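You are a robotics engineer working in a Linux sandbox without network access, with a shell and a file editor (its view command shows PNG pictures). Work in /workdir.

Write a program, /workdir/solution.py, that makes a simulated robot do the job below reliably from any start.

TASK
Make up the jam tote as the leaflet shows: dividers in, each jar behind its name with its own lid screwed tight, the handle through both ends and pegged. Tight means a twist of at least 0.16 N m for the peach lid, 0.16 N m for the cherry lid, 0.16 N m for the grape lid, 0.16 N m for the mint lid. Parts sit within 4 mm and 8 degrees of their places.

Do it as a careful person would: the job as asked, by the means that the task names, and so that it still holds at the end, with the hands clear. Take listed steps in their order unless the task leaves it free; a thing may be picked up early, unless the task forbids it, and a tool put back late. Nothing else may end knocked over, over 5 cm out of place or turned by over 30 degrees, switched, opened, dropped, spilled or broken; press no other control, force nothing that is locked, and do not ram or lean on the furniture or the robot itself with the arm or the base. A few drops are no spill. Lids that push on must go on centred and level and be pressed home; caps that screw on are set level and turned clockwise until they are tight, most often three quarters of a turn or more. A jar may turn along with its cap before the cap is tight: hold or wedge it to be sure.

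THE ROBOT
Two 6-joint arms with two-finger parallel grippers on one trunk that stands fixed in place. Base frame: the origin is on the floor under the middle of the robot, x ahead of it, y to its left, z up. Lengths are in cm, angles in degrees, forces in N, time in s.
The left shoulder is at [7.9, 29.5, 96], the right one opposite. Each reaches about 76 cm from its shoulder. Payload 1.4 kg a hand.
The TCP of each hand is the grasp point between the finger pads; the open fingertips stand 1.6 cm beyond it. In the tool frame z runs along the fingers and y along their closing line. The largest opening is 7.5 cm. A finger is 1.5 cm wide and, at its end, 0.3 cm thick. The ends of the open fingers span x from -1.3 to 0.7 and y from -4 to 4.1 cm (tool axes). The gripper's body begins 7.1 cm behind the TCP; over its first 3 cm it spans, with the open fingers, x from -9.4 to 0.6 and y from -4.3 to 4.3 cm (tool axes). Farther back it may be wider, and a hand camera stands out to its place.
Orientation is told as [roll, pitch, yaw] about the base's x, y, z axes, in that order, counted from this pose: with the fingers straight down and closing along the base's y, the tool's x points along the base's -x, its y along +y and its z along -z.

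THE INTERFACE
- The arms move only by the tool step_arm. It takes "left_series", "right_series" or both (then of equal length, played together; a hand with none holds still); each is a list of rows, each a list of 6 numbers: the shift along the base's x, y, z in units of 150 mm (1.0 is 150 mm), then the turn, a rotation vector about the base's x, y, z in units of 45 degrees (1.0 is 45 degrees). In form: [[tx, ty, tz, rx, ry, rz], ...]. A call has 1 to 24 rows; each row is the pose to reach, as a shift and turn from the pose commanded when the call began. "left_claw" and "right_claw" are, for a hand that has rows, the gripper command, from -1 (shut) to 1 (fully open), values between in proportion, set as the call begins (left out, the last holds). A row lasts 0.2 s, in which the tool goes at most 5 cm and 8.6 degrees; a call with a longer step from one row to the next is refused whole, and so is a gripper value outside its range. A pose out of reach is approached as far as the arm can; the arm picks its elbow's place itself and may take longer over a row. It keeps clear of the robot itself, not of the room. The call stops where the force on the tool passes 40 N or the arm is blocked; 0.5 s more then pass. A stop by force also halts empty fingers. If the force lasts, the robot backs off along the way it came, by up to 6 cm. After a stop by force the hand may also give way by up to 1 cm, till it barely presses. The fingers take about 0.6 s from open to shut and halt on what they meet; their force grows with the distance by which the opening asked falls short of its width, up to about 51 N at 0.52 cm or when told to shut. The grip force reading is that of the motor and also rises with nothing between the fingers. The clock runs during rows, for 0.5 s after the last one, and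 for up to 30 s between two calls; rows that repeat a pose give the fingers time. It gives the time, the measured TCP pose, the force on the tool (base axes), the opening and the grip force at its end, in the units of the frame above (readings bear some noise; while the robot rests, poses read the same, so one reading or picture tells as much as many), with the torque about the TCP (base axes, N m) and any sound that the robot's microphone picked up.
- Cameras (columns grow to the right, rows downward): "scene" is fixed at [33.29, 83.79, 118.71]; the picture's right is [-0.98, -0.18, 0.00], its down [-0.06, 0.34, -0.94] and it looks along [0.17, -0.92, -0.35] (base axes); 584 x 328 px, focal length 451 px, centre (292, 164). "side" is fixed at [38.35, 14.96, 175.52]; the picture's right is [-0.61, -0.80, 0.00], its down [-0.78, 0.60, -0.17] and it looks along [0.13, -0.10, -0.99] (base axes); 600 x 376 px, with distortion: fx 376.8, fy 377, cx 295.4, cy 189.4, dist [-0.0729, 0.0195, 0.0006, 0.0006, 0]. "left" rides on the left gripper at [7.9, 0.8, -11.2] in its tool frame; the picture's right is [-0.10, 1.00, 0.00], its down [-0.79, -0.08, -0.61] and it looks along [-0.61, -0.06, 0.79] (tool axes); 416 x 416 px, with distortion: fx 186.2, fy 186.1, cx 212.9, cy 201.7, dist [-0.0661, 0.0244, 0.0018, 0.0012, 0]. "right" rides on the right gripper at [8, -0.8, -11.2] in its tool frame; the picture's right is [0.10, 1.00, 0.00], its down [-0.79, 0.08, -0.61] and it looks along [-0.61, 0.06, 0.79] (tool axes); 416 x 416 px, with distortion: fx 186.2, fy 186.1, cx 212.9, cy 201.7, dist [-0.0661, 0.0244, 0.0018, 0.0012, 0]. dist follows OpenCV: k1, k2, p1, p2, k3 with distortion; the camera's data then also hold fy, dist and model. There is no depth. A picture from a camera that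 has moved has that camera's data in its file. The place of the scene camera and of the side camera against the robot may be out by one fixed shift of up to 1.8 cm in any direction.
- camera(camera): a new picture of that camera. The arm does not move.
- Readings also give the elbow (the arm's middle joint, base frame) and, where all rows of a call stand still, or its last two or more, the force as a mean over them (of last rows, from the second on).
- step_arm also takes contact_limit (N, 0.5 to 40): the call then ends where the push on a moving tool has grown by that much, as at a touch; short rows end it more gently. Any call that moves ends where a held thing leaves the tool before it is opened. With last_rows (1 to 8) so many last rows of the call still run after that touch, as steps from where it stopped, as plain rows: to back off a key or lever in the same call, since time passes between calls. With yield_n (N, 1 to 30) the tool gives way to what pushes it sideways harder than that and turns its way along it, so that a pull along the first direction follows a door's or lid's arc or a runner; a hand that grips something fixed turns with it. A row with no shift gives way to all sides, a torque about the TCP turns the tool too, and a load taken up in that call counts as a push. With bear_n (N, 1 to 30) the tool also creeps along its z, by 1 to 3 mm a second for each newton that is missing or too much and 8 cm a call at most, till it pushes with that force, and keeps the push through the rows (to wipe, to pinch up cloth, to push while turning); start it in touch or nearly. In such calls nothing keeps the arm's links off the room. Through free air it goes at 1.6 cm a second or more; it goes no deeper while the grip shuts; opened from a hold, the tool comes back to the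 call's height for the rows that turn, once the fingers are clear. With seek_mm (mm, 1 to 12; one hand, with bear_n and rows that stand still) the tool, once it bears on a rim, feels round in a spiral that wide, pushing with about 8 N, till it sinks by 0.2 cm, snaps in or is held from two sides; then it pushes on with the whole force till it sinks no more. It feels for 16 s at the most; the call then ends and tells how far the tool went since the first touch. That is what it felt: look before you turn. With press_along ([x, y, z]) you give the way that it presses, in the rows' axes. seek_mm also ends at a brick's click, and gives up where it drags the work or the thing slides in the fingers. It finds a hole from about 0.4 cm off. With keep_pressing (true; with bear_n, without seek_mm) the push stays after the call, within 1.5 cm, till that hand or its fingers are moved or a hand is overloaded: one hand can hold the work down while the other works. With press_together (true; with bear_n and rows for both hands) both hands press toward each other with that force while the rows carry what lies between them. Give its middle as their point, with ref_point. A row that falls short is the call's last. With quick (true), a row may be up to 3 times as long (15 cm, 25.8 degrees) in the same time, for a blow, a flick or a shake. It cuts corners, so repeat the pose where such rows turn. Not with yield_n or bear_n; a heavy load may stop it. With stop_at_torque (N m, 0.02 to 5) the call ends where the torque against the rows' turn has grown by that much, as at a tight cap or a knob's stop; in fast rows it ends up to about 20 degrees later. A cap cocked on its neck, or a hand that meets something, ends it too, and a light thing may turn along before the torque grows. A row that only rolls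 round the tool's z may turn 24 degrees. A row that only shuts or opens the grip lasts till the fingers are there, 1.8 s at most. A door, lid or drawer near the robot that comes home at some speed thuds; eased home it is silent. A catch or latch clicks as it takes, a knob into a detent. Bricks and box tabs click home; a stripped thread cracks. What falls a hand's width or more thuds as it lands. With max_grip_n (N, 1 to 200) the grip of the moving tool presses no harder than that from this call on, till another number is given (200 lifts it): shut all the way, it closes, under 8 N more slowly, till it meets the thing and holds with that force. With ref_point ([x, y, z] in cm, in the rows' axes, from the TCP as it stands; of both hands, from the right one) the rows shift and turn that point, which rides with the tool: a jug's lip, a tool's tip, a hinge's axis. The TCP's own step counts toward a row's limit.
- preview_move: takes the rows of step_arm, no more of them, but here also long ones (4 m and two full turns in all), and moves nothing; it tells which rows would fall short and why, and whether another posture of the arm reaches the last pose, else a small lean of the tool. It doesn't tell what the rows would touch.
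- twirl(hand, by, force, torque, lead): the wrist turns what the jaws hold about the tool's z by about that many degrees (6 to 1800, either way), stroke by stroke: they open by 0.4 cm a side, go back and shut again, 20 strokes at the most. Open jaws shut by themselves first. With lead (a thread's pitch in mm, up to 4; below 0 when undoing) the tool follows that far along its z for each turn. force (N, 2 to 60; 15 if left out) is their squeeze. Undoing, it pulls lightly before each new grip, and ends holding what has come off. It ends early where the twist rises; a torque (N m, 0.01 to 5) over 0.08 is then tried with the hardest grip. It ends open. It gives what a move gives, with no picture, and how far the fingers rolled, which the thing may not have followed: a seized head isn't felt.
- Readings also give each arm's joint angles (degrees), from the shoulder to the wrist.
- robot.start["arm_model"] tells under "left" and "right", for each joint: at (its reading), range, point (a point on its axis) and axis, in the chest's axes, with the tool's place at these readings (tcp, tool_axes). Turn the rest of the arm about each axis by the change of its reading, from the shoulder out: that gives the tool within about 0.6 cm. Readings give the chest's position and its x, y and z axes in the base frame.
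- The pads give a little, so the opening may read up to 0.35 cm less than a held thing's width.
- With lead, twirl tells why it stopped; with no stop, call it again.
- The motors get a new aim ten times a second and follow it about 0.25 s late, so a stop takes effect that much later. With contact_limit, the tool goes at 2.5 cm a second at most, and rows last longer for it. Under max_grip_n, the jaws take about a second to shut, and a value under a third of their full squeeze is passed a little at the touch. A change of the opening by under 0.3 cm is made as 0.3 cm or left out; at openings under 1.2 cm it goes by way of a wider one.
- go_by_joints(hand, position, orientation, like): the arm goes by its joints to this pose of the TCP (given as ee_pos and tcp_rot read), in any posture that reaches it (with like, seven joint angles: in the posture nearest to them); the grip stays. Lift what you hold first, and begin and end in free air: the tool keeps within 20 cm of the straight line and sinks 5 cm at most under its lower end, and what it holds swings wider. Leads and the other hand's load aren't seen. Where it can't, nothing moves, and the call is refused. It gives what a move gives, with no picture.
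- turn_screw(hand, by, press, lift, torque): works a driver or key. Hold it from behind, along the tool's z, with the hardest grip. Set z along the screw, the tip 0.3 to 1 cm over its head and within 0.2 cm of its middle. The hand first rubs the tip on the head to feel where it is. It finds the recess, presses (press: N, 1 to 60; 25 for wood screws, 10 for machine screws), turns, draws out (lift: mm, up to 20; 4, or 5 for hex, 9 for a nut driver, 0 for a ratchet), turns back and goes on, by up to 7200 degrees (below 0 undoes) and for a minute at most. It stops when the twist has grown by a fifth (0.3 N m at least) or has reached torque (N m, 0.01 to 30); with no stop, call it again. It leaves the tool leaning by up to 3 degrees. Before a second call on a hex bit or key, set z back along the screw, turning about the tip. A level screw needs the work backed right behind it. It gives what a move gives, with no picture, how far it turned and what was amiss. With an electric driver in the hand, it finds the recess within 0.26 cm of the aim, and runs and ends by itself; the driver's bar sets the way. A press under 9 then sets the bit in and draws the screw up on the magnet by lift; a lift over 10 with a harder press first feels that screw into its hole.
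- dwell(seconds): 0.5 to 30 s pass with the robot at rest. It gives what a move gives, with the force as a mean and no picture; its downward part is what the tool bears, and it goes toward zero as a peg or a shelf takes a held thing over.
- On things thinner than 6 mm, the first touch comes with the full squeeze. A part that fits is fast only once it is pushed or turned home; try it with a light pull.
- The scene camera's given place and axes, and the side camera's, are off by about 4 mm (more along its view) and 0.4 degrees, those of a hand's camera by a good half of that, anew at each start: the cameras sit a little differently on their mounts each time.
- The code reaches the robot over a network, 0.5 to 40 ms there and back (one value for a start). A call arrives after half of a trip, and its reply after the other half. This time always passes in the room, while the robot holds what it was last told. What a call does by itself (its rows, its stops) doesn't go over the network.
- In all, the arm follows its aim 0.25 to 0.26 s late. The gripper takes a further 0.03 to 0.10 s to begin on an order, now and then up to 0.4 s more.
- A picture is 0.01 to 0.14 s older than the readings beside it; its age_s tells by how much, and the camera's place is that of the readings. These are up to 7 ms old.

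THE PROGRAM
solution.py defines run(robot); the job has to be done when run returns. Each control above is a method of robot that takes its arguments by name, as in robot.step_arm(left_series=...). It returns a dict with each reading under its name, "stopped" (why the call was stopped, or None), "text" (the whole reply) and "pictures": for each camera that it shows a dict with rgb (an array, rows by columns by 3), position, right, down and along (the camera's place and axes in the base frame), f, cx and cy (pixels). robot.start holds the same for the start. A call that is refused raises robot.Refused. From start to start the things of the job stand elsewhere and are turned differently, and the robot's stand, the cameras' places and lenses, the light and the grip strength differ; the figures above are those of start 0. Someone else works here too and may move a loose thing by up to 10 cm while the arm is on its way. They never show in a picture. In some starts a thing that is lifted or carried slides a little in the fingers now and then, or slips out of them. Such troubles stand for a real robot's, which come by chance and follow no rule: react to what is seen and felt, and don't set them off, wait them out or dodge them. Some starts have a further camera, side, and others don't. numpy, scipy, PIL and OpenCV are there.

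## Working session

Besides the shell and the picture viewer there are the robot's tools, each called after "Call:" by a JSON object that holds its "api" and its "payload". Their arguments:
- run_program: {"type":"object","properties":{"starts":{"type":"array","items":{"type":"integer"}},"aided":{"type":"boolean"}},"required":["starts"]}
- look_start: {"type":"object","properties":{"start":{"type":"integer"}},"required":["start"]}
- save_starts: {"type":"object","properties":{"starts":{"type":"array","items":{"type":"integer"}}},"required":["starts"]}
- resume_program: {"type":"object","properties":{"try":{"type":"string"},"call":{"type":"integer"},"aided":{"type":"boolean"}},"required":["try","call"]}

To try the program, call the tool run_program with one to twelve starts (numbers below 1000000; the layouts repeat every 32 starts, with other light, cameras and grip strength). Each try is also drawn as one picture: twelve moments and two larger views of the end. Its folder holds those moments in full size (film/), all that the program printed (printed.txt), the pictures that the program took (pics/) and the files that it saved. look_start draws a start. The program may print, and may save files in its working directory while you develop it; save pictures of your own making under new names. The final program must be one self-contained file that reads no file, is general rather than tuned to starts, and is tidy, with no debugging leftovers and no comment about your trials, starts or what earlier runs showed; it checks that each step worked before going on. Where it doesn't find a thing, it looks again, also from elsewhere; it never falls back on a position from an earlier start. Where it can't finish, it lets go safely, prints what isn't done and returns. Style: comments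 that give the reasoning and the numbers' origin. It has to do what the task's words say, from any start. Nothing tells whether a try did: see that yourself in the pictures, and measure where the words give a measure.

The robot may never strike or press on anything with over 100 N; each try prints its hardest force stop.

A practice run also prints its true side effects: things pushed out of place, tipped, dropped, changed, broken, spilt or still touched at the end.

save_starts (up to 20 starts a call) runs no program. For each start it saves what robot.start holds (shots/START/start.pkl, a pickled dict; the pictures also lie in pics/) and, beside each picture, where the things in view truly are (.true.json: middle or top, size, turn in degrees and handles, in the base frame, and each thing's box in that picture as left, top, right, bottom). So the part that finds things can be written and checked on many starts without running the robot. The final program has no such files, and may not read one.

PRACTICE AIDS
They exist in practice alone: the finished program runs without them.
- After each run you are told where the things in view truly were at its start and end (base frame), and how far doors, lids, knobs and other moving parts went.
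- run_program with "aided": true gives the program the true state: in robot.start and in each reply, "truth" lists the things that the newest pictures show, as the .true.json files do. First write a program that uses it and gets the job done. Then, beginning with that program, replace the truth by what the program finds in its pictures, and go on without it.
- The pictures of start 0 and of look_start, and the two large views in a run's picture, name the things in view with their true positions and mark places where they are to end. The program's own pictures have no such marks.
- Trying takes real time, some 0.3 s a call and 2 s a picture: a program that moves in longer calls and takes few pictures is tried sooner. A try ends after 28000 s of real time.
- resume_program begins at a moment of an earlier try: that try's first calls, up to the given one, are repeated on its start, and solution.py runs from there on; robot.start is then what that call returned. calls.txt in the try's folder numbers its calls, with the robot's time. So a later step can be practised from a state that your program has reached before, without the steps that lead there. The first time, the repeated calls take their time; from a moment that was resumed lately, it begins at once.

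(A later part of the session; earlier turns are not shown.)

```bash
cd /workdir && cat src/50_kinematics.py src/60_arm.py
```

```text
# ---------------------------------------------------------------- kinematics
# Joint angles here are geometric, in degrees: azimuth, the three pitches (positive downward),
# wrist yaw and roll. All functions take one pose or a stack of them.


def turns(axis, degrees):
    """A stack of rotations about base axis 0, 1 or 2."""
    c, s = np.cos(np.multiply(degrees, DEG)), np.sin(np.multiply(degrees, DEG))
    R = np.zeros(np.shape(c) + (3, 3))
    i, j = (axis + 1) % 3, (axis + 2) % 3
    R[..., axis, axis], R[..., i, i], R[..., j, j], R[..., i, j], R[..., j, i] = 1, c, c, -s, s
    return R


def poses(p, R):
    T = np.zeros(np.broadcast_shapes(np.shape(p)[:-1], R.shape[:-2]) + (4, 4))
    T[..., :3, :3], T[..., :3, 3], T[..., 3, 3] = R, p, 1
    return T


def aimed(course, tilt, lean=0.0):
    """Tool axes with the fingers tilted from straight down toward a course, then leant to its left."""
    return turns(2, course) @ turns(1, np.negative(tilt)) @ turns(0, lean) @ FINGERS_DOWN


class Kinematics:
    """The arm as its motors see it; lengths and limits come from the robot's own model."""

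    def __init__(self, start, side):
        model = start["arm_model"][side]
        chest = pose(start["chest position"], square(np.array(start["chest axes"]).T))
        used = [i for i, (low, high) in enumerate(model["range"]) if high > low]
        points = apply(chest, np.array(model["point"])[used])
        axes = np.array(model["axis"])[used] @ chest[:3, :3].T
        tool = chest @ pose(model["tcp"], square(np.array(model["tool_axes"]).T))
        wrist = points[5] + axes[5] * ((points[4] - points[5]) @ axes[5])  # where the last two axes meet
        self.base = np.r_[points[0, :2], points[1, 2]]
        self.lengths = np.linalg.norm(np.diff([self.base, *points[1:4], wrist], axis=0), axis=1)
        self.tip = -apply(inv(tool), wrist)
        here = self.solve(tool)[0]
        sense = np.sign((self.chain(here)[2] * axes).sum(1))
        travel = np.array(model["range"])[used] - np.array(model["at"])[used, None]
        self.low, self.high = np.sort(here[:, None] + sense[:, None] * travel).T
        self.low[2] = 22  # a straighter elbow follows its commands poorly

    def chain(self, q):
        """The tool's pose, and a point on and the direction of each joint axis."""
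        q = np.asarray(q, float)
        plane = turns(2, q[..., 0])
        out, across = plane[..., 0], plane[..., 1]
        pitch = np.cumsum(q[..., 1:4], -1)
        points = [self.base + 0 * out, self.base + self.lengths[0] * out]
        for i in range(3):
            p = pitch[..., i, None] * DEG
            points.append(points[-1] + self.lengths[i + 1] * (np.cos(p) * out - np.sin(p) * EZ))
        wrist = plane @ turns(1, pitch[..., 2] + 90)
        R = wrist @ turns(0, q[..., 4]) @ turns(2, q[..., 5])
        axes = [plane[..., 2], across, across, across, wrist[..., 0], R[..., 2]]
        return poses(points[-1] + R @ self.tip, R), np.stack(points + points[-1:], -2), np.stack(axes, -2)

    def pose(self, q):
        return self.chain(q)[0]

    def jacobian(self, q):
        """The tool's twist per degree of each joint."""
        T, points, axes = self.chain(q)
        return np.c_[np.cross(axes, T[:3, 3] - points), axes].T * DEG

    def solve(self, T):
        """Joint angles for a pose, elbow up, and by how many cm it lies out of reach."""
        R = T[..., :3, :3]
        wrist = T[..., :3, 3] - R @ self.tip - self.base
        azimuth = np.arctan2(wrist[..., 1], wrist[..., 0]) / DEG
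        local = turns(2, -azimuth) @ R
        pitch = np.arctan2(local[..., 0, 2], local[..., 2, 2]) % (2 * np.pi) - np.pi / 2
        rest = turns(1, -pitch / DEG - 90) @ local
        offset, upper, fore, last = self.lengths
        out = np.hypot(wrist[..., 0], wrist[..., 1]) - offset - last * np.cos(pitch)
        down = -wrist[..., 2] - last * np.sin(pitch)
        span = np.hypot(out, down)
        elbow = np.arccos(np.clip((span ** 2 - upper ** 2 - fore ** 2) / (2 * upper * fore), -1, 1))
        shoulder = np.arctan2(down, out) - np.arctan2(fore * np.sin(elbow), upper + fore * np.cos(elbow))
        q = np.stack([azimuth * DEG, shoulder, elbow, pitch - shoulder - elbow,
                      np.arctan2(-rest[..., 1, 2], rest[..., 2, 2]),
                      np.arctan2(-rest[..., 0, 1], rest[..., 0, 0])], -1) / DEG
        return q, np.maximum(span - upper - fore, 0)

    def leeway(self, q):
        """Degrees to the nearest joint limit."""
        return np.minimum(q - self.low, self.high - q).min(-1)

    def gravity(self, q):
        """The torque (N m) that the arm's weight puts on each joint, from rough link masses."""
        _, P, A = self.chain(q)
        links = ((1, 1.5, (P[..., 1, :] + P[..., 2, :]) / 2), (2, 1.0, (P[..., 2, :] + P[..., 3, :]) / 2),
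                 (3, 0.8, P[..., 4, :]), (5, 0.8, P[..., 5, :] + 7 * A[..., 5, :]))
        return sum((np.arange(6) <= last) * kg * 0.0981 * (np.cross(EZ, centre[..., None, :] - P) * A).sum(-1)
                   for last, kg, centre in links)


# ---------------------------------------------------------------- the arms
# Two things are learnt on the way: where the hand truly is for given readings (from pictures), and
# by how much each joint trails its command (from readings). The first guesses are typical values
# measured on this kind of arm.

STIFFNESS = np.array([80, 80, 80, 10, 10, 10]) * DEG  # N m per degree of lag
PLAY = np.array([0.21, 0.06, 0.04, 0.04, 0.1, 0.05])  # degrees by which a link trails its motor
ROW_UNITS = np.array([15] * 3 + [45 * DEG] * 3)
WRIST = np.array([0, 0, 0, 1, 1, 1], bool)


class Trouble(Exception):
    """A step did not work out."""


class Filter:
    """A Kalman filter, from (name, first guess, sigma) blocks."""

    def __init__(self, *blocks):
        self.sigma = np.concatenate([sigma for _, _, sigma in blocks]).astype(float)
        self.x = np.concatenate([np.broadcast_to(x, len(sigma)) for _, x, sigma in blocks]).astype(float)
        self.P = np.diag(self.sigma ** 2)
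        ends = np.cumsum([len(sigma) for _, _, sigma in blocks])
        self.at = {name: slice(end - len(sigma), end) for (name, _, sigma), end in zip(blocks, ends)}

    def __getitem__(self, name):
        return self.x[self.at[name]]

    def fade(self, name, keep):
        """Forgets part of a block that holds only nearby."""
        k = np.ones(len(self.x))
        k[self.at[name]] = keep
        self.x *= k
        self.P = k[:, None] * self.P * k + np.diag((1 - k * k) * self.sigma ** 2)

    def observe(self, H, value, noise):
        S = H @ self.P @ H.T + np.diag(noise ** 2)
        miss = value - H @ self.x
        S += np.diag(np.maximum((miss / 2.5) ** 2 - np.diag(S), 0))  # outliers count for less
        gain = np.linalg.solve(S, H @ self.P).T
        self.x += gain @ miss
        self.P -= gain @ H @ self.P


class Arm:
    """One arm in the world frame, which is the board's. q holds the links' angles as read."""

    def __init__(self, robot, side):
        self.robot, self.side, self.sign = robot, side, 1 if side == "left" else -1
        self.base = np.eye(4)  # the robot's base in the world, set once the board is found
        self.kin = Kinematics(robot.start, side)
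        self.other = self.held = None
        self.errors = Filter(("offset", 0, [2.5] * 6), ("sag", (0, 0.02, 0.07, 0.31, 0.7, 0), (0.01, 0.03, 0.04, 0.1, 0.2, 0.01)),
                             ("local", 0, (0.06, 0.05, 0.06, 0.12, 0.12, 0.12)),
                             ("base", 0, [1.0] * 3 + [0.7 * DEG] * 3), ("tool", 0, [0.08] * 3 + [0.15 * DEG] * 3))
        self.lags = Filter(("command", 0, [0.15] * 3 + [0.15 * DEG] * 3), ("weight", 0, (0.01, 0.02, 0.03, 0.1, 0.1, 0.01)),
                           ("friction", (0.45, 0.6, 0.7, 0.95, 0.8, 0.88) + PLAY, (0.1, 0.25, 0.25, 0.2, 0.15, 0.1)),
                           ("load", (0, 0.1, 0.1, 0.15, 0, 0), (0.01, 0.02, 0.04, 0.08, 0.01, 0.01)),
                           ("rising", 0, (0.08, 0.15, 0.18, 0.18, 0.14, 0.14)), ("falling", 0, (0.08, 0.15, 0.18, 0.18, 0.14, 0.14)))
        self.command = self.tool_in(robot.start)
        self.q = self.kin.solve(self.command)[0]
        self.way = np.zeros(6)  # each joint's last direction
        self.lens = Picture(robot.start["pictures"][side])
        self.mount = inv(self.command) @ self.lens.told  # the camera in the tool frame
        self.read(robot.start)

    def tool_in(self, reply):
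        R = Rotation.from_euler("xyz", reply[self.side + "_tcp_rot"], degrees=True).as_matrix()
        return pose(reply[self.side + "_ee_pos"], R @ FINGERS_DOWN)

    def read(self, reply):
        self.gap = reply[self.side + "_finger_gap"]
        self.force = np.array(reply[self.side + "_ft_force"])
        motors = self.kin.solve(self.tool_in(reply))[0]
        q = motors - PLAY * np.clip((self.kin.solve(self.command)[0] - motors) / 0.4, -1, 1)
        moved = np.abs(q - self.q)
        self.errors.fade("local", np.exp(-moved.sum() / 80))
        for name in ("rising", "falling"):
            self.lags.fade(name, np.exp(-moved / 25 - moved.sum() / 400))
        self.q = q

    # -- where the hand truly is

    def ends(self):
        """The robot's base in the world, and the true tool in the nominal one."""
        base, tool = self.errors["base"], self.errors["tool"]
        return (self.base @ shifted(about(self.kin.base, exp_rot(base[3:])), base[:3]),
                pose(tool[:3], exp_rot(tool[3:])))

    def bend(self, q):
        return self.errors["offset"] + self.errors["local"] + self.errors["sag"] * self.kin.gravity(q)

    def chain(self, q):
        """The true tool pose, joint places and joint axes for readings q."""
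        base, tool = self.ends()
        T, points, axes = self.kin.chain(q + self.bend(q))
        return base @ T @ tool, apply(base, points), axes @ base[:3, :3].T

    def pose(self, q):
        return self.chain(q)[0]

    @property
    def T(self):
        return self.pose(self.q)

    def solve(self, T):
        """The readings at which the tool is truly at T, and their leeway to the limits."""
        base, tool = self.ends()
        true, short = self.kin.solve(inv(base) @ T @ inv(tool))
        q = true - self.bend(true - self.bend(true))
        return q, np.where(short > 0, -1.0, self.kin.leeway(q))

    def jacobian(self, q):
        return both(self.ends()[0]) @ self.kin.jacobian(q + self.bend(q))

    def doubt(self):
        """The hand's pose as an unknown for a match."""
        J, T = self.jacobian(self.q), self.T
        base = both(self.base)
        base[:3, 3:] = np.cross(self.base[:3, :3].T, T[:3, 3] - apply(self.ends()[0], self.kin.base)).T
        H = np.hstack([J, J * self.kin.gravity(self.q), J, base, both(T)])
        spread = np.linalg.cholesky(H @ self.errors.P @ H.T + np.diag([0.015] * 3 + [0.03 * DEG] * 3) ** 2)
        free = Free(T[:3, 3], spread)
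        free.gain = self.errors.P @ np.linalg.solve(spread, H).T
        return free

    def learn(self, free):
        """Takes over what a match found out about the hand's pose."""
        found = free.motion() @ self.T
        left = np.linalg.solve(free.spread, np.linalg.solve(free.spread, free.cov).T)
        step = free.gain @ free.z
        self.errors.x += step
        self.errors.P += np.diag((0.05 * step) ** 2) - free.gain @ (np.eye(6) - left) @ free.gain.T
        # The rest is a bending under load or the error of linearising, and holds only here.
        self.errors["local"][:] += np.linalg.solve(self.jacobian(self.q), twist(self.T, found))

    # -- moving

    def lag_terms(self, q, way):
        weight = self.kin.gravity(q)
        return np.hstack([np.diag(v) for v in (weight, way, way * np.abs(weight), 1.0 * (way > 0), 1.0 * (way < 0))])

    def lag(self, q, way):
        return self.lag_terms(q, way) @ self.lags.x[6:]

    def send(self, commands, **options):
        """Plays commanded joint angles, with rows put in wherever a step would be too long."""
        path, last = [], self.kin.solve(self.command)[0]
        for c in commands:
            step = twist(self.kin.pose(last), self.kin.pose(c))
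            n = int(max(norm(step[:3]) / 4.4, norm(step[3:]) / (7.5 * DEG), np.abs(c - last).max() / 9)) + 1
            path += list(self.kin.pose(np.linspace(last, c, n + 1)[1:]))
            last = c
        while path:
            part, path = path[:24], path[24:]
            rows = [(twist(self.command, T) / ROW_UNITS).tolist() for T in part]
            reply = self.robot.step_arm(**{self.side + "_series": rows}, **options)
            self.command = part[-1]
            lost = reply["stopped"] or "out of reach" in reply["text"] or "bear_n" in options
            if lost:  # the controller now aims at about where the hand is
                self.command = self.tool_in(reply)
                self.lags.P[:6, :6] += np.diag([0.6] * 3 + [1.5 * DEG] * 3) ** 2
            self.read(reply)
            self.other.read(reply)
            if lost:
                break
        self.reply = reply
        return not lost

    def follow(self, path, push=None, joints=None, free=True, hold=1, **options):
        """Moves through joint angles, each command leading by the joint's lag. `push` is a wrench
        (N, N m) to exert on the way, `joints` those that may move, and `free` says that the hand
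        meets nothing, so that the lags can be learnt."""
        start, resting = self.q, self.kin.solve(self.command)[0]
        path = np.vstack([start, path])
        moves = np.ptp(path, axis=0) > 0.08 if joints is None else joints
        way, turned, commands = self.way.copy(), start.copy(), []
        for before, q in zip(path, path[1:]):
            now = np.where(moves & (np.abs(q - before) > 1e-3), np.sign(q - before), way)
            turned = np.where(now != way, before, turned)
            way = now
            lead = self.lag(q, way)
            if push is not None:
                lead = lead + self.jacobian(q).T @ (push * [0.01, 0.01, 0.01, 1, 1, 1]) / DEG / STIFFNESS
            for at in (q,) if commands else (before, q):  # the first row takes up the slack
                commands.append(np.where(moves | (push is not None), at + lead, resting))
        done = self.send(commands + commands[-1:] * hold, **options)
        self.way = way
        went = (self.q - turned) * way
        k = moves & (went > 0.7)
        if done and free and push is None and k.any():
            to_joints = np.linalg.inv(self.kin.jacobian(self.q))
            to_joints[:, 3:] = to_joints[:, 3:] @ self.command[:3, :3]
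            H = np.hstack([to_joints, self.lag_terms(self.q, way)])
            self.lags.observe(H[k], (self.kin.solve(self.command)[0] - self.q)[k], np.full(k.sum(), 0.12))
            drift = self.lags["command"]
            self.command = shifted(self.command, -drift[:3]) @ pose(R=exp_rot(-drift[3:]))
            drift[:] = 0
        return done

    def line(self, goal, step=1.0, point=(0, 0, 0)):
        """Joint angles along which a point of the tool goes straight to where the goal pose has it."""
        shift = pose(point)
        start = self.T @ shift
        x = twist(start, goal @ shift)
        n = int(max(norm(x[:3]) / step, norm(x[3:]) / (3 * step * DEG)) + 1.5)
        q, leeway = self.solve(np.array([twisted(start, u * x) @ inv(shift) for u in eased(n)]))
        if leeway.min() < 0:
            raise Trouble("a straight move is out of reach")
        return q

    def grip(self, gap, force=200, rows=4):
        """Opens to a gap, or shuts with a limited force when the gap is 0."""
        here = self.kin.solve(self.command)[0]
        self.send([here] * rows, max_grip_n=force, **{self.side + "_claw": 2 * gap / WIDEST - 1})

    def picture(self):
        return Picture(self.robot.camera(camera=self.side)["pictures"][self.side])


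def eased(n):
    """n shares of a way, from the first step to the end, that start and stop gently."""
    u = np.arange(1, n + 1) / n
    return 1 - (1 - u) ** 2.3 * (1 + 1.6 * u)


def both(T):
    """Turns a twist by a pose's rotation."""
    return np.kron(np.eye(2), T[:3, :3])
```

```bash
cd /workdir && cat src/70_world.py src/75_paths.py
```

```text
# ---------------------------------------------------------------- what lies where

BOARD_HEIGHT = 74.8  # of its top above the floor; the match with the pictures settles the rest
GRID = 0.3  # cm per cell of the maps in which things are searched for


class Thing:
    """A loose part. It rides on its parent: the tote, a jar, the bar, a hand, or nothing."""

    def __init__(self, name, shape, colour, yaws, solid=None):
        self.name, self.shape, self.colour, self.yaws, self.solid = name, shape, colour, yaws, solid or shape
        self.parent = self.local = None
        self.support = 0.0, 0

    @property
    def T(self):
        return self.parent.T @ self.local if self.parent else self.local

    def put(self, T, parent=None, cm=(0.3, 0.3, 0.02), degrees=(0.2, 0.2, 3)):
        """Sets its pose, and how unsure that is along and about its own axes."""
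        self.parent, self.local = parent, inv(parent.T) @ T if parent else T
        self.play = np.r_[cm, np.multiply(degrees, DEG)]
        self.play[5] *= 1 if len(self.yaws) > 1 else 0.01  # a round thing's turn does not show
        self.cov = np.diag(self.play ** 2)

    def disturb(self, share=1.0):
        self.cov = self.cov + np.diag((share * self.play) ** 2)

    def rides_on(self, what):
        return self.parent is what or isinstance(self.parent, Thing) and self.parent.rides_on(what)

    def doubt(self):
        self.disturb(0.15)
        return Free(self.T[:3, 3], both(self.T) @ np.linalg.cholesky(self.cov))


def colour_map(views, colour, z, xs, ys, scene=()):
    """A map of how much the plane at height z looks like a colour, averaged over the views.
    Cells that no view shows, being out of frame or behind the scene, read as undecided."""
    points = np.stack(np.broadcast_arrays(xs[None], ys[:, None], z), -1).reshape(-1, 3)
    total, weight = np.full(len(points), 0.03), np.full(len(points), 0.15)
    for picture, camera, hands in views:
        local = apply(inv(camera), points)
        pixels = picture.project(local)
        seen = picture.inside(pixels)
        hidden = cast(list(scene) + hands, camera, unit(local[seen]))[0] < np.linalg.norm(local[seen], axis=1) - 0.2
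        seen[seen] = ~hidden
        tint = chroma(picture.colours(pixels.reshape(len(ys), -1, 2))).reshape(-1, 2)
        total += seen * likeness(tint, CHROMA[MATERIAL[colour]])
        weight += seen
    return (total / weight).reshape(len(ys), -1).astype(np.float32)


def best_places(image, xs, ys, shape, attitude, yaws, count):
    """The (merit, pose) at which a shape's outline, seen from above, is best filled in a colour map."""
    step, found = xs[1] - xs[0], []
    n = int((shape.radius * 2 + 1.5) / step)
    for yaw in yaws:
        T = flat(0, 0, yaw) @ attitude
        corners = apply(T, np.vstack(shape.corners))[:, :2]
        outline = cv2.convexHull(np.rint(8 * (corners / step + n)).astype(np.int32))
        inner = cv2.fillConvexPoly(np.zeros((2 * n + 1,) * 2, np.float32), outline, 1, shift=3)
        ring = cv2.dilate(inner, np.ones((9, 9))) - cv2.dilate(inner, np.ones((3, 3)))
        merit = cv2.filter2D(image, -1, inner / inner.sum() - 0.9 * ring / ring.sum(), borderType=cv2.BORDER_REPLICATE)
        peaks = np.argwhere(merit == cv2.dilate(merit, np.ones((7, 7))))
        for i, j in peaks[np.argsort(-merit[tuple(peaks.T)])[:count]]:
            found.append((float(merit[i, j]), shifted(T, (xs[j], ys[i], 0))))
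    best = []
    for merit, T in sorted(found, key=lambda f: -f[0]):
        if all(norm(apply(T, shape.middle) - apply(U, shape.middle)) > 1.5 for _, U in best):
            best.append((merit, T))
    return best[:count]


def find_board(pictures):
    """The board's pose in the base frame, to a centimetre or two, from its blue."""
    views = [(p, p.told, []) for p in pictures]
    xs, ys = np.arange(25, 100, 0.8), np.arange(-60, 60, 0.8)
    image = colour_map(views, "board", BOARD_HEIGHT, xs, ys)
    return best_places(image, xs, ys, BOARD, pose((0, 0, BOARD_HEIGHT)), np.arange(-30, 31, 2), 1)[0][1]


def hand_shapes(gap):
    return [(FINGERS[k], pose((0, k * gap / 2, 0))) for k in (-1, 1)] + [(PALM, np.eye(4))]


class World:
    def __init__(self, robot):
        self.robot = robot
        self.arms = self.left, self.right = Arm(robot, "left"), Arm(robot, "right")
        self.left.other, self.right.other = self.right, self.left
        self.tote = Thing("tote", TOTE, "wood", np.arange(-60, 61, 6))
        self.bar = Thing("handle", BAR, "walnut", np.arange(-90, 90, 3))
        self.dividers = [Thing("divider", DIVIDER, "walnut", np.arange(-90, 90, 15)) for _ in SLOT_Y]
        self.pegs = [Thing("peg", PEG, "peg", [0]) for _ in range(2)]
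        self.jars = {f: Thing(f + " jar", JARS[f], f + " jam", [0], GLASS) for f in FLAVOURS}
        self.lids = {f: Thing(f + " lid", LIDS[f], f, [0]) for f in FLAVOURS}
        self.things = [self.tote, self.bar, *self.jars.values(), *self.lids.values(), *self.dividers, *self.pegs]
        self.views = []  # recent pictures, with their cameras' true poses and the hands in them

    @property
    def known(self):
        return [t for t in self.things if t.local is not None]

    def shapes(self, skip=()):
        return [(BOARD, np.eye(4))] + [(t.shape, t.T) for t in self.known if t not in skip]

    def hands(self):
        return [(shape, arm.T @ T) for arm in self.arms for shape, T in hand_shapes(arm.gap)]

    def look(self, *arms, focus=()):
        """Takes a picture with each arm's camera and brings hands and things into line with it.
        Things in `focus` are searched for over their whole uncertainty. False if nothing fits."""
        pictures = [arm.picture() for arm in arms]
        doubts = {owner: owner.doubt() for owner in [*self.arms, *self.known]}
        chain = lambda owner: (chain(getattr(owner, "parent", None)) + [doubts[owner]]) if owner else []
        things = [Placed(t.shape, t.T, chain(t), t) for t in self.known]
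        views = [(Placed(picture, arm.T @ arm.mount, chain(arm)), [Placed(BOARD, np.eye(4), name="board")] + things
                  + [Placed(shape, a.T @ T, chain(a), measure=False) for a in self.arms for shape, T in hand_shapes(a.gap)])
                 for arm, picture in zip(arms, pictures)]
        match = self.match = Match(views)
        for scale in (1.0, 2.5):
            match.z = np.zeros(len(match.z))
            for arm in arms:
                match.search([doubts[arm]], scale)
            for thing in focus:
                match.search([doubts[thing]], scale)
            match.refine()
            fits = [match.support(view=k) for k in range(len(arms))]
            if all(share > 0.4 and count > 40 for share, count in fits):
                break
        else:
            return False
        found = [placed.T for placed in things]
        for arm in self.arms:
            arm.learn(doubts[arm])
        for thing, T in sorted(zip(self.known, found), key=lambda pair: len(chain(pair[0]))):
            thing.local = inv(thing.parent.T) @ T if thing.parent else T
            thing.cov = both(T).T @ doubts[thing].cov @ both(T)
            thing.support = match.support(thing)
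        self.views += [(picture, arm.T @ arm.mount, self.hands()) for arm, picture in zip(arms, pictures)]
        return True

    def align_camera(self, arm, pictures):
        """Corrects a camera's place on its hand from where the open fingers show."""
        free = Free(arm.mount[:3, 3], np.diag([0.2] * 3 + [0.2 * DEG] * 3))
        hand = [Placed(shape, T, measure=shape is not PALM) for shape, T in hand_shapes(arm.gap)]
        match = Match([(Placed(picture, arm.mount, [free]), hand) for picture in pictures])
        match.search()
        if match.refine().support()[0] > 0.3:
            arm.mount = free.motion() @ arm.mount

    # -- finding things

    def attitudes(self, thing):
        """The ways in which a thing may rest on the board."""
        if thing in self.pegs:  # a lying peg rests on its head
            return [np.eye(4), pose((-2, 0, HEAD_R), turn(EY, 90))]
        return [pose((0, 0, BAR_HALF[2]))] if thing is self.bar else [np.eye(4)]

    def holders(self, thing):
        """The places on the board that are made for a thing."""
        if thing in self.pegs:
            return [pose((-10.5, y, 0.2)) for y in (-3.8, -8.2)]
        if thing in self.dividers:
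            return [pose((-10.5, y, 0)) for y in (7.5, 2.5)]
        return [pose((11.5, -4, 1.8))] if thing is self.bar else []

    def fit(self, thing, T, views, cm, degrees):
        """Matches a thing near a pose. Gives the share of its edges found, their number, and the pose."""
        upright = T[2, 2] > 0.7
        lean = 5 if thing in self.pegs and upright else 0.3
        yaw = 0.01 if upright and len(thing.yaws) == 1 else degrees
        free = Free(apply(T, thing.shape.middle), np.diag([cm, cm, 0.03, lean * DEG, lean * DEG, yaw * DEG]))
        placed = Placed(thing.shape, T, [free], thing)
        rest = self.shapes([t for t in self.things if t is thing or t.rides_on(thing)])
        match = Match([(Placed(picture, camera), [placed] + [Placed(*s, measure=False) for s in rest + hands])
                       for picture, camera, hands in views])
        match.search()
        return (*match.refine().support(), placed.T)

    def find(self, thing, views):
        """Searches the views for a thing and takes the best place if its edges are there."""
        xs, ys = np.arange(-24, 22, GRID), np.arange(-36, 36, GRID)
        others = [t for t in self.things if t is thing or t.rides_on(thing)]
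        guesses = [(T, 0.3, 3) for T in self.holders(thing)]
        for attitude in self.attitudes(thing):
            z = min(apply(attitude, thing.shape.middle + EZ * (thing in self.pegs))[2], 2.6)
            image = colour_map(views, thing.colour, z, xs, ys, self.shapes(others))
            yaws = thing.yaws if attitude[2, 2] > 0.7 else np.arange(0, 360, 30)
            guesses += [(T, 0.6, 2 * (yaws[-1] - yaws[0]) / len(yaws) / 2)
                        for merit, T in best_places(image, xs, ys, thing.shape, attitude, yaws, 4) if merit > 0.12]
        best, best_merit = None, 0.43  # true places score 0.55 to 0.85, false ones up to 0.35
        inside = np.array([c.mean(0) for c in thing.solid.corners])
        for T, cm, degrees in guesses:
            share, count, T = self.fit(thing, T, views, cm, degrees)
            points = apply(T, inside)
            taken = any((t.solid.distance(apply(inv(t.T), points), np.ones(len(points))) < 0.1).any()
                        for t in self.known if t not in others)
            merit = share * count / (count + 8)
            if merit > best_merit and not taken:
                best, best_merit = T, merit
            if best_merit > 0.65:
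                break
        if best is not None:
            thing.put(best)
        return best is not None


# ---------------------------------------------------------------- keeping clear

RNG = np.random.default_rng(1)
ROOM = 1.3  # clearance on the way, where the hand strays by up to a centimetre
NO_BALLS = np.zeros((0, 4))


def load_balls(thing, grip):
    """A thing's edges as points in the frame of the tool that holds it with `grip` (thing in tool)."""
    points = thing.solid.points[::7]
    return np.c_[apply(grip, points), np.zeros(len(points))]


def arm_balls(arm, q, balls):
    """Hand balls (tool frame) and balls along the links in the world, for a stack of joint angles."""
    T, joints, axes = arm.chain(np.atleast_2d(q))
    hand = balls[:, :3] @ T[:, :3, :3].transpose(0, 2, 1) + T[:, None, :3, 3]
    shoulder, elbow, pitch, wrist = joints[:, 1:5].transpose(1, 0, 2)
    # The forearm starts 6 cm above the elbow, and the yaw motor stands out 10 cm from the wrist.
    crook = elbow + 6 * unit(np.cross(pitch - elbow, axes[:, 2]))
    links = [np.linspace(a, b, n, axis=1) for a, b, n in (((shoulder + elbow) / 2, elbow, 4), (crook, pitch, 7),
                                                         (wrist, wrist - 6.5 * axes[:, 4], 3))]
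    return np.concatenate([hand, *links], 1), np.r_[balls[:, 3], np.full(14, 3.7)]


def own_balls(arm, gap=None, coarse=False):
    balls = hand_balls(arm.gap if gap is None else gap)
    if coarse:
        balls = np.vstack([balls[:-len(BODY_BALLS):3], BODY_BALLS])
    return np.vstack([balls, load_balls(arm.held, arm.held.local)]) if arm.held else balls


def clearance(world, arm, q, balls, skip=(), others=None, reach=2.5):
    """The least distance (up to `reach`) from an arm to everything else, for a stack of joint angles.
    `others` are joint angles of the other arm to keep clear of instead of its present ones."""
    points, radii = arm_balls(arm, q, balls)
    count, points = len(points), points.reshape(-1, 3)
    radii = np.tile(radii, count)
    x, y, z = points.T
    # Off the board nothing is modelled, so stay high: the leaflet leans behind it, things may lie
    # beside it, and the robot's stand is in front.
    far = np.minimum.reduce([np.maximum(z + 0.8, -21 - x), 0.89 * (18.5 - x) + 0.45 * z,
                             np.maximum.reduce([33 - np.abs(y), z - 10.5, -12 - x]), x + 56])
    solids = [(BOARD, np.eye(4))] + [(t.solid, t.T) for t in world.known if t not in skip and t is not arm.held]
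    low = np.flatnonzero(z - radii < max(apply(T, s.middle)[2] + s.radius for s, T in solids[1:] or solids) + reach)
    for shape, T in solids:
        far[low] = np.minimum(far[low], shape.distance(apply(inv(T), points[low]), radii[low] + reach))
    if others is None or len(others):
        centres, sizes = arm_balls(arm.other, arm.other.q if others is None else others, own_balls(arm.other, coarse=True))
        sizes, centres = np.tile(sizes, len(centres)) + 1.5, centres.reshape(-1, 3)
        near = np.flatnonzero(box_distance(points, centres.min(0), centres.max(0)) < radii + sizes.max() + reach)
        far[near] = np.minimum(far[near], (cdist(points[near], centres) - sizes).min(1))
    return np.minimum((far - radii).reshape(count, -1).min(1), reach)


def span(arm, a, b):
    """About how far the farthest part of the hand goes between two postures."""
    A, B = arm.pose(a), arm.pose(b)
    return max(norm(B[:3, 3] - A[:3, 3]), 0.3 * np.abs(b - a).max(), 15 * norm(twist(A, B)[3:]))


def standoff(world, arm, T, balls, skip=()):
    """A pose in the open from which the tool can go straight to T."""
    back = -T[:3, 2] * (1, 1, 0)
    shifts = np.array([(side[0], side[1], up) for up in (2, 3.5, 6, 9) for side in
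                       [(0, 0), *(k * unit(back)[:2] for k in (1.5, 3)), (1.5, 0), (-1.5, 0), (0, 1.5), (0, -1.5)]])
    shares = np.linspace(0, 1, 7)
    q, leeway = arm.solve(poses(T[:3, 3] + shifts[:, None] * shares[:, None], T[:3, :3]))
    clear = clearance(world, arm, q.reshape(-1, 6), balls, skip).reshape(len(shifts), -1)
    merit = (np.minimum(clear[:, -1], ROOM + 0.3) + 3 * np.minimum(clear - clear[:, :1], 0).min(1)
             + np.minimum(clear, 0.8).mean(1) - 0.02 * np.linalg.norm(shifts, axis=1) - 9 * (leeway.min(1) < 1))
    return shifted(T, shifts[merit.argmax()])


def route(world, arm, goal):
    """Postures to pass on the way to a goal: none, one or two, each leg straight in the joints."""
    balls, start = own_balls(arm, coarse=True), arm.q
    ends = clearance(world, arm, np.array([start, goal]), balls)
    checked = {}

    def free(a, b):
        if (a, b) not in checked:
            q = np.linspace(nodes[a], nodes[b], int(span(arm, nodes[a], nodes[b]) / 1.2) + 3)
            # Next to a tight start or goal the full room cannot be asked for.
            need = np.minimum.reduce([np.full(len(q), ROOM)] + [
                room - 0.15 + 0.1 * np.abs(q - end).max(1) for room, end in zip(ends, (start, goal))])
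            checked[a, b] = (clearance(world, arm, q, balls, reach=ROOM + 0.1) > need - 1e-6).all()
        return checked[a, b]

    nodes = [start, goal]
    if free(0, 1):
        return [goal]
    for width in (1.0, 2.0, 3.0):
        shares = RNG.choice([0, 0, 0.25, 0.5, 0.75, 1, 1], 70)[:, None]
        T = arm.pose(start + shares * (goal - start) + RNG.normal(size=(70, 6)) * 4 * (width - 1))
        T[:, :3, 3] += RNG.normal(size=(70, 3)) * (1.5 * width) + np.outer(RNG.uniform(2, 8 + 6 * width, 70), (-0.3, 0, 1))
        q, leeway = arm.solve(T)
        q = q[leeway > 3]
        nodes += list(q[clearance(world, arm, q, balls) > ROOM + 0.3]) if len(q) else []
        places = np.hstack([arm.pose(np.array(nodes))[:, :3, 3], 0.2 * np.array(nodes)])
        d = cdist(places, places)
        cost = d[0][:, None] + d + d[1][None] + 3 * (d > 0)
        budget = len(checked) + 160
        for a, b in zip(*np.unravel_index(np.argsort(cost, None), cost.shape)):
            if min(a, b) > 1 and free(0, a) and free(b, 1) and (a == b or free(a, b)):
                return [nodes[i] for i in dict.fromkeys((a, b, 1))]
            if len(checked) > budget:
                break
    raise Trouble(f"no free way for the {arm.side} arm")


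def swing(arm, postures, pace=2.6):
    """Moves straight in the joints from posture to posture."""
    path, last = [], arm.q
    for q in postures:
        path += list(last + np.outer(eased(int(span(arm, last, q) / pace) + 2), q - last))
        last = q
    if not arm.follow(path, hold=2):
        raise Trouble(f"the {arm.side} arm was stopped: {arm.reply['stopped']}")


def withdraw(world, arm):
    """Takes the hand out into the open, if it is close to something."""
    balls = own_balls(arm)
    if clearance(world, arm, arm.q, balls)[0] < ROOM:
        arm.follow(arm.line(standoff(world, arm, arm.T, balls)), free=False)


def travel(world, arm, T):
    """Takes the tool to a pose in the open."""
    goal, leeway = arm.solve(T)
    if leeway < 0:
        raise Trouble(f"out of the {arm.side} arm's reach")
    withdraw(world, arm)
    swing(arm, route(world, arm, goal))
```

```bash
cd /workdir && cat src/80_looking.py src/85_handling.py
```

```text
# ---------------------------------------------------------------- where to look from


def park(world, arm):
    T = arm.base @ pose((31, arm.sign * 32, 101), aimed(-arm.sign * 10, 15))
    if norm(twist(arm.T, T)[:3]) > 3:
        travel(world, arm, T)


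def viewpoint(world, arm, points, postures=None, distance=18, scene=None):
    """A tool pose from which the arm's camera sees most of some points from close by. With the
    `postures` of the other arm, it keeps clear of them and looks across that arm's line of sight."""
    n, target = 2500, points.mean(0)
    R = aimed(RNG.uniform(-140, 140, n), RNG.uniform(-15, 50, n), RNG.uniform(-25, 25, n))
    # The fingers fill the picture's lower half, so the target goes into the upper one.
    rays = unit(np.c_[RNG.uniform(-0.4, 0.4, n), RNG.uniform(-0.6, -0.3, n), np.ones(n)])
    ranges = distance * RNG.uniform(0.85, 1.5, n)
    T = poses(target - np.einsum("nij,nj->ni", R, apply(arm.mount, rays * ranges[:, None])), R)
    T, ranges = np.concatenate([arm.T[None], T]), np.r_[0, ranges]
    eyes = (T @ arm.mount)[:, :3, 3]
    ranges[0] = norm(eyes[0] - target)
    q, leeway = arm.solve(T)
    merit = (-ranges / distance - 0.002 * np.abs(q - arm.q).max(1) + 0.01 * np.minimum(leeway, 15)
             - 0.01 * np.maximum(np.abs(q[:, 4]) - 60, 0))
    merit[0] += 0.2  # staying saves a move
    scene = list(scene or world.shapes())
    if postures is not None:
        tool = arm.other.pose(postures[0])
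        across = np.cross(unit(target - eyes), unit(target - (tool @ arm.other.mount)[:3, 3]))
        merit += 1.5 * np.minimum(np.linalg.norm(across, axis=1), 0.85)
    else:
        tool = arm.other.T
    scene += [(shape, tool @ T) for shape, T in hand_shapes(arm.other.gap)]
    order = np.flatnonzero(leeway > 5)
    order = order[np.argsort(-merit[order])]
    best, best_merit, tried = None, -np.inf, 0
    for part in np.array_split(order, len(order) // 40 + 1):
        for i in part[clearance(world, arm, q[part], own_balls(arm, coarse=True), others=postures) > 2]:
            camera = T[i] @ arm.mount
            local = apply(inv(camera), points)
            own = [(shape, T[i] @ U) for shape, U in hand_shapes(arm.gap)]
            seen = (arm.lens.inside(arm.lens.project(local), 15)
                    & (cast(scene + own, camera, unit(local))[0] > np.linalg.norm(local, axis=1) - 0.3))
            value = merit[i] + 1.5 * np.log(seen.mean() + 0.02)
            if value > best_merit:
                best, best_merit = T[i], value
            tried += 1
        if tried > 50:
            break
    if best is None:
        raise Trouble(f"no place for the {arm.side} camera")
    return best


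def outline(shape, T, around=None, radius=np.inf):
    """Some dozens of points on a shape's edges, in the world, near a point if one is given."""
    points = apply(T, shape.points)
    if around is not None:
        points = points[np.linalg.norm(points - around, axis=1) < radius]
    return points[::len(points) // 40 + 1]


def inspect(world, arm, points, focus=(), distance=18):
    """Takes an arm's camera to some points and looks at them."""
    T = viewpoint(world, arm, points, distance=distance)
    if norm(twist(arm.T, T)) > 0.1:
        travel(world, arm, T)
    return world.look(arm, focus=focus)


def search_for(world, things, views=()):
    """Finds things in the given views, or else in new ones from all over the board."""
    missing = [t for t in things if not (views and world.find(t, views))]
    fresh = len(world.views)
    for x, y in ((-8, -6), (-6, 14), (-6, -18), (8, -12), (8, 14), (0, 0), (-14, 24), (-14, -24)):
        if not missing:
            return
        arm = world.left if y > 0 else world.right
        if abs(arm.other.T[1, 3] - y) < 25 and not arm.other.held:
            park(world, arm.other)
        patch = np.array([(x + dx, y + dy, 1.5) for dx in (-6, 0, 6) for dy in (-7, 0, 7)])
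        if inspect(world, arm, patch, distance=22):
            views = world.views[max(fresh, len(world.views) - 3):]
            missing = [t for t in missing if not world.find(t, views)]
    if missing:
        raise Trouble("cannot find the " + ", the ".join(t.name for t in missing))


def survey(world):
    """Looks over the table from high up with both hands, and finds the board and all the parts."""
    robot, pictures = world.robot, {arm: [] for arm in world.arms}
    for arm in world.arms:
        swing(arm, [arm.solve(pose((40, arm.sign * 14, 101), aimed(-arm.sign * 8, 12)))[0]])
        pictures[arm].append(arm.picture())
    fixed = [Picture(data) for name, data in robot.start["pictures"].items() if name not in ("left", "right")]
    base = inv(find_board(fixed + [taken[0] for taken in pictures.values()]))
    for arm in world.arms:
        arm.base = base
        world.align_camera(arm, pictures[arm] + [arm.lens])
    for x, y, z, course, tilt in ((None,) * 5, (-11, 19, 21, 25, 22), (-15, 10, 27, 0, 5)):
        for arm in world.arms:
            if x is not None:
                swing(arm, [arm.solve(pose((x, arm.sign * y, z), aimed(-arm.sign * course, tilt)))[0]])
            world.look(arm)
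        if len(world.views) >= 4:
            break
    if not world.views:
        raise Trouble("cannot find the board")
    search_for(world, world.things, list(world.views))


# ---------------------------------------------------------------- gripping and setting in

GRIP_POINT = np.array([0.05, 0, 0.9])  # on the pads, near enough to the tips for low things
ROUND = np.arange(-180, 180, 5.0)
SHOULDER = np.arange(6) == 1
# A joint that backs off by BACK_OFF degrees and comes again stops within about SCATTER of its aim.
BACK_OFF = np.array([0.9, 1.2, 1.4, 2.0, 2.0, 2.0])
SCATTER = np.array([0.09, 0.12, 0.13, 0.14, 0.12, 0.12])
JOINT_SETS = np.array(list(itertools.product((False, True), repeat=6))[1:])


def grips_at(point, yaws, tilts):
    """Tool poses in a thing's frame that pinch it at a point: one row per tilt, one column per yaw."""
    R = aimed(np.asarray(yaws, float)[None], np.asarray(tilts, float)[:, None])
    return poses(np.asarray(point) - R @ GRIP_POINT, R)


def rate(world, arm, T, gap, skip, rise=3.0):
    """The merit of tool poses: room for the fingers and the hand, there and `rise` higher, and for
    the joints. Poses that will not do get -inf."""
    stack = T.reshape(-1, 4, 4)
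    q, leeway = arm.solve(stack)
    above, leeway_above = arm.solve(pose((0, 0, rise)) @ stack)
    leeway = np.minimum(leeway, leeway_above)
    merit = (0.02 * np.minimum(leeway, 20) - 0.001 * np.abs(q[:, 4:]).sum(1)
             - 0.01 * np.maximum(np.abs(q[:, 4]) - 60, 0))
    merit[leeway < 4] = -np.inf
    fingers = hand_balls(gap)[:-len(BODY_BALLS)]
    for balls, least, enough, weight in ((BODY_BALLS, 0.3, 2.2, 0.4), (fingers, 0.03, 0.8, 1.5)):
        k = np.flatnonzero(merit > -np.inf)
        if len(k):
            room = np.minimum(*(clearance(world, arm, p[k], balls, skip, [], enough) for p in (q, above)))
            merit[k] += np.where(room > least, weight * room, -np.inf)
    return merit.reshape(T.shape[:-2])


def choose_grip(world, thing, grips, opening, goal_merit, arms=None):
    """The arm and the grip that do best both where the thing is and where it is to go.
    goal_merit(arm) rates each row of grips for the latter."""
    best = -np.inf, None, None
    for arm in arms or world.arms:
        here, there = rate(world, arm, thing.T @ grips, opening, [thing]), goal_merit(arm)
        merit = here + there[:, None] + np.minimum(here, there[:, None])
        row, column = np.unravel_index(merit.argmax(), merit.shape)
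        if merit[row, column] > best[0]:
            best = merit[row, column], arm, grips[row, column]
    return best[1:]


def settle(world, arm, goal, point, cm, degrees, tries=10, skip=()):
    """Brings a point of the tool to where the goal pose has it, within tolerances along and about
    the world's axes. Joints stick, so a few of them at a time back off and come again."""
    weights, shift = 1 / np.r_[cm, np.multiply(degrees, DEG)], pose(point)
    balls = own_balls(arm)
    for attempt in range(tries + 1):
        T = arm.T
        miss = weights * twist(T @ shift, goal @ shift)
        if norm(miss) < 1 + 0.04 * attempt or attempt == tries:
            return norm(miss) < 1.6
        J = arm.jacobian(arm.q)
        J = weights[:, None] * np.vstack([J[:3] + np.cross(J[3:].T, T[:3, :3] @ point).T, J[3:]])
        steps = (np.linalg.pinv(J[None] * JOINT_SETS[:, None]) @ miss) * JOINT_SETS
        left = ((miss - steps @ J.T) ** 2).sum(1) + 0.6 * JOINT_SETS @ ((J * SCATTER) ** 2).sum(0)
        joints, step = JOINT_SETS[left.argmin()], steps[left.argmin()]
        aim = arm.q + step
        # Each comes from the side that has room, by choice from the side that it came from before.
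        ways = np.unique((2.0 * np.vstack([JOINT_SETS, np.zeros(6)]) - 1) * joints, axis=0)
        backs = np.vstack([-ways * BACK_OFF * k for k in (1, 0.5)])
        room = clearance(world, arm, np.vstack([aim, aim + backs]), balls, skip, reach=1.0)
        merit = (5 * np.minimum(room[1:] - min(room[0], 0.4), 0) + 0.3 * (np.arange(len(backs)) < len(ways))
                 - 0.02 * (np.sign(backs) * (arm.way + 2 * np.sign(step) * (np.abs(step) > 1))).sum(1))
        back = backs[merit.argmax()] * (merit.max() > -0.3)
        back = np.where(step * back < -back * back, -step, back)  # it is that far back already
        arm.follow(aim + np.outer((1, 0.45, 0.12, 0), back), joints=joints, hold=2)


def approach(world, arm, T, gap=None):
    """Goes to the open place before a tool pose, with the other arm out of the way."""
    if gap is not None and not np.isclose(arm.gap, gap, atol=0.3):
        withdraw(world, arm)
        arm.grip(gap)
    before = standoff(world, arm, T, own_balls(arm))
    if clearance(world, arm, arm.solve(np.array([before, T]))[0], own_balls(arm), world.things).min() < \
            clearance(world, arm, arm.solve(np.array([before, T]))[0], own_balls(arm), world.things, []).min():
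        park(world, arm.other)
    try:
        travel(world, arm, before)
    except Trouble:
        park(world, arm.other)
        travel(world, arm, before)


def seen(thing, least=0.4):
    return thing.support[0] > least and thing.support[1] >= 12


def confirm(world, arm, thing):
    """Looks whether a thing is still where it was; if not, finds it anew. True if it has stayed."""
    before = thing.T
    thing.disturb(1.0)
    if not (world.look(arm, focus=[thing]) and seen(thing)):
        search_for(world, [thing], world.views[-1:])
    moved = twist(before, thing.T)
    return norm(moved[:3]) < 0.8 and norm(moved[3:]) < 8 * DEG


def pick(world, arm, thing, grip, opening, width, force, tolerance=0.15):
    """Takes a thing with a grip given in its frame, and lifts it clear."""
    approach(world, arm, thing.T @ grip, opening)
    if not confirm(world, arm, thing):
        raise Trouble(f"the {thing.name} was moved")
    for attempt in range(3):
        arm.follow(arm.line(shifted(thing.T @ grip, (0, 0, 0.25)), 0.8), hold=2)
        if not confirm(world, arm, thing):
            raise Trouble(f"the {thing.name} was moved")
        if settle(world, arm, thing.T @ grip, GRIP_POINT, [tolerance] * 3, [2.5] * 3, 4):
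            break
        withdraw(world, arm)
    arm.grip(0, force, rows=7)
    if abs(arm.gap - (width - 0.12)) > 0.3:
        arm.grip(opening)
        thing.disturb(2)
        raise Trouble(f"the fingers missed the {thing.name}")
    take_over(arm, thing, inv(grip))
    up = arm.line(standoff(world, arm, arm.T, own_balls(arm)))
    arm.follow(up, free=False)


def take_over(arm, thing, planned):
    """The pads centre the thing between them; along them it stays where it was."""
    local = inv(arm.T) @ thing.T
    point = apply(inv(planned), GRIP_POINT)
    local[1, 3] -= apply(local, point)[1]
    arm.held = thing
    thing.put(arm.T @ local, arm, [0.15] * 3, [2.5] * 3)


def let_go(arm, gap, parent):
    thing, T = arm.held, arm.held.T
    arm.grip(gap)
    arm.held = None
    thing.put(T, parent, [0.15] * 3, [2] * 3)


def watch(world, arm, T, places, points):
    """Puts the other arm's camera where it sees the points, while this arm works at the tool poses
    `places` with the held thing at T."""
    scene = world.shapes([arm.held]) + [(arm.held.shape, T)]
    view = viewpoint(world, arm.other, points, arm.solve(np.array(places))[0], scene=scene)
    if norm(twist(arm.other.T, view)) > 0.1:
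        travel(world, arm.other, view)


def check_hold(world, arm, *focus):
    """Looks with both cameras at the held thing and at where it goes."""
    thing = arm.held
    if arm.gap < 0.1 or arm.reply["stopped"]:
        raise Trouble(f"the {thing.name} slipped out")
    thing.disturb(0.7)
    if not world.look(arm, arm.other, focus=[*focus, thing]):
        raise Trouble("the pictures do not fit")


def dip_shift(arm, point, drop):
    """How a point of the tool moves when the shoulder alone lowers it by `drop`, and by what angle."""
    J = arm.jacobian(arm.q)[:, 1]
    way = J[:3] + np.cross(J[3:], arm.T[:3, :3] @ point)
    return way * drop / -way[2], drop / -way[2]


def set_in(world, arm, goal, host, depth, cm, degrees, hover=0.35):
    """Lowers the held thing into a seat `depth` deep, at pose `goal` in the frame of `host`.
    The last millimetres before the rim are made by the shoulder alone, since joints that start
    again stray sideways."""
    thing = arm.held
    tool = lambda up: shifted(host.T @ goal, (0, 0, up)) @ inv(thing.local)
    height = lambda: apply(inv(host.T @ goal), thing.T[:3, 3])[2]
    for attempt in range(6):
        arm.follow(arm.line(tool(depth + hover + 0.3), 0.8), hold=2)
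        for _ in range(3):
            check_hold(world, arm, host)
            point, before = thing.local[:3, 3], arm.q
            aim = shifted(tool(depth), -dip_shift(arm, point, max(height() - depth, 0.2))[0] * (1, 1, 0) + hover * EZ)
            settle(world, arm, aim, point, cm, degrees)
            if np.abs(arm.q - before).max() < 1.0:
                break
        for _ in range(3):
            arm.follow([arm.q + SHOULDER * dip_shift(arm, point, min(height() - depth + 0.65, 1.2))[1]],
                       joints=SHOULDER, free=False, hold=2)
            if height() < depth - 0.35:
                break
        host.disturb(0.3)
        if height() < depth - 0.35:
            return
    raise Trouble(f"the {thing.name} does not go in")


def press_home(arm, goal, host, force=3.0):
    """Lowers the held thing the rest of the way, straight down from where it has entered."""
    thing = arm.held
    height = lambda: apply(inv(host.T @ goal), thing.T[:3, 3])[2]
    for extra in (0, 0.2, 0.5):
        aim = shifted(host.T @ goal, -extra * EZ) @ inv(thing.local)
        arm.follow(arm.line(aim, 0.6), push=np.r_[0, 0, -force * (extra > 0), 0, 0, 0], free=False, hold=2)
        if height() < 0.12:
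            break
    host.disturb(0.7)
    return height() < 0.3


def best_turn(world, arm, goal, yaws, gap, rise=3.0):
    """The turn about its own z in which the held thing is best set down at a goal."""
    options = poses(np.zeros(3), turns(2, np.asarray(yaws, float)))
    merit = rate(world, arm, goal @ options @ inv(arm.held.local), gap, [], rise)
    if merit.max() == -np.inf:
        raise Trouble(f"no room to set the {arm.held.name} down")
    return options[merit.argmax()]
```

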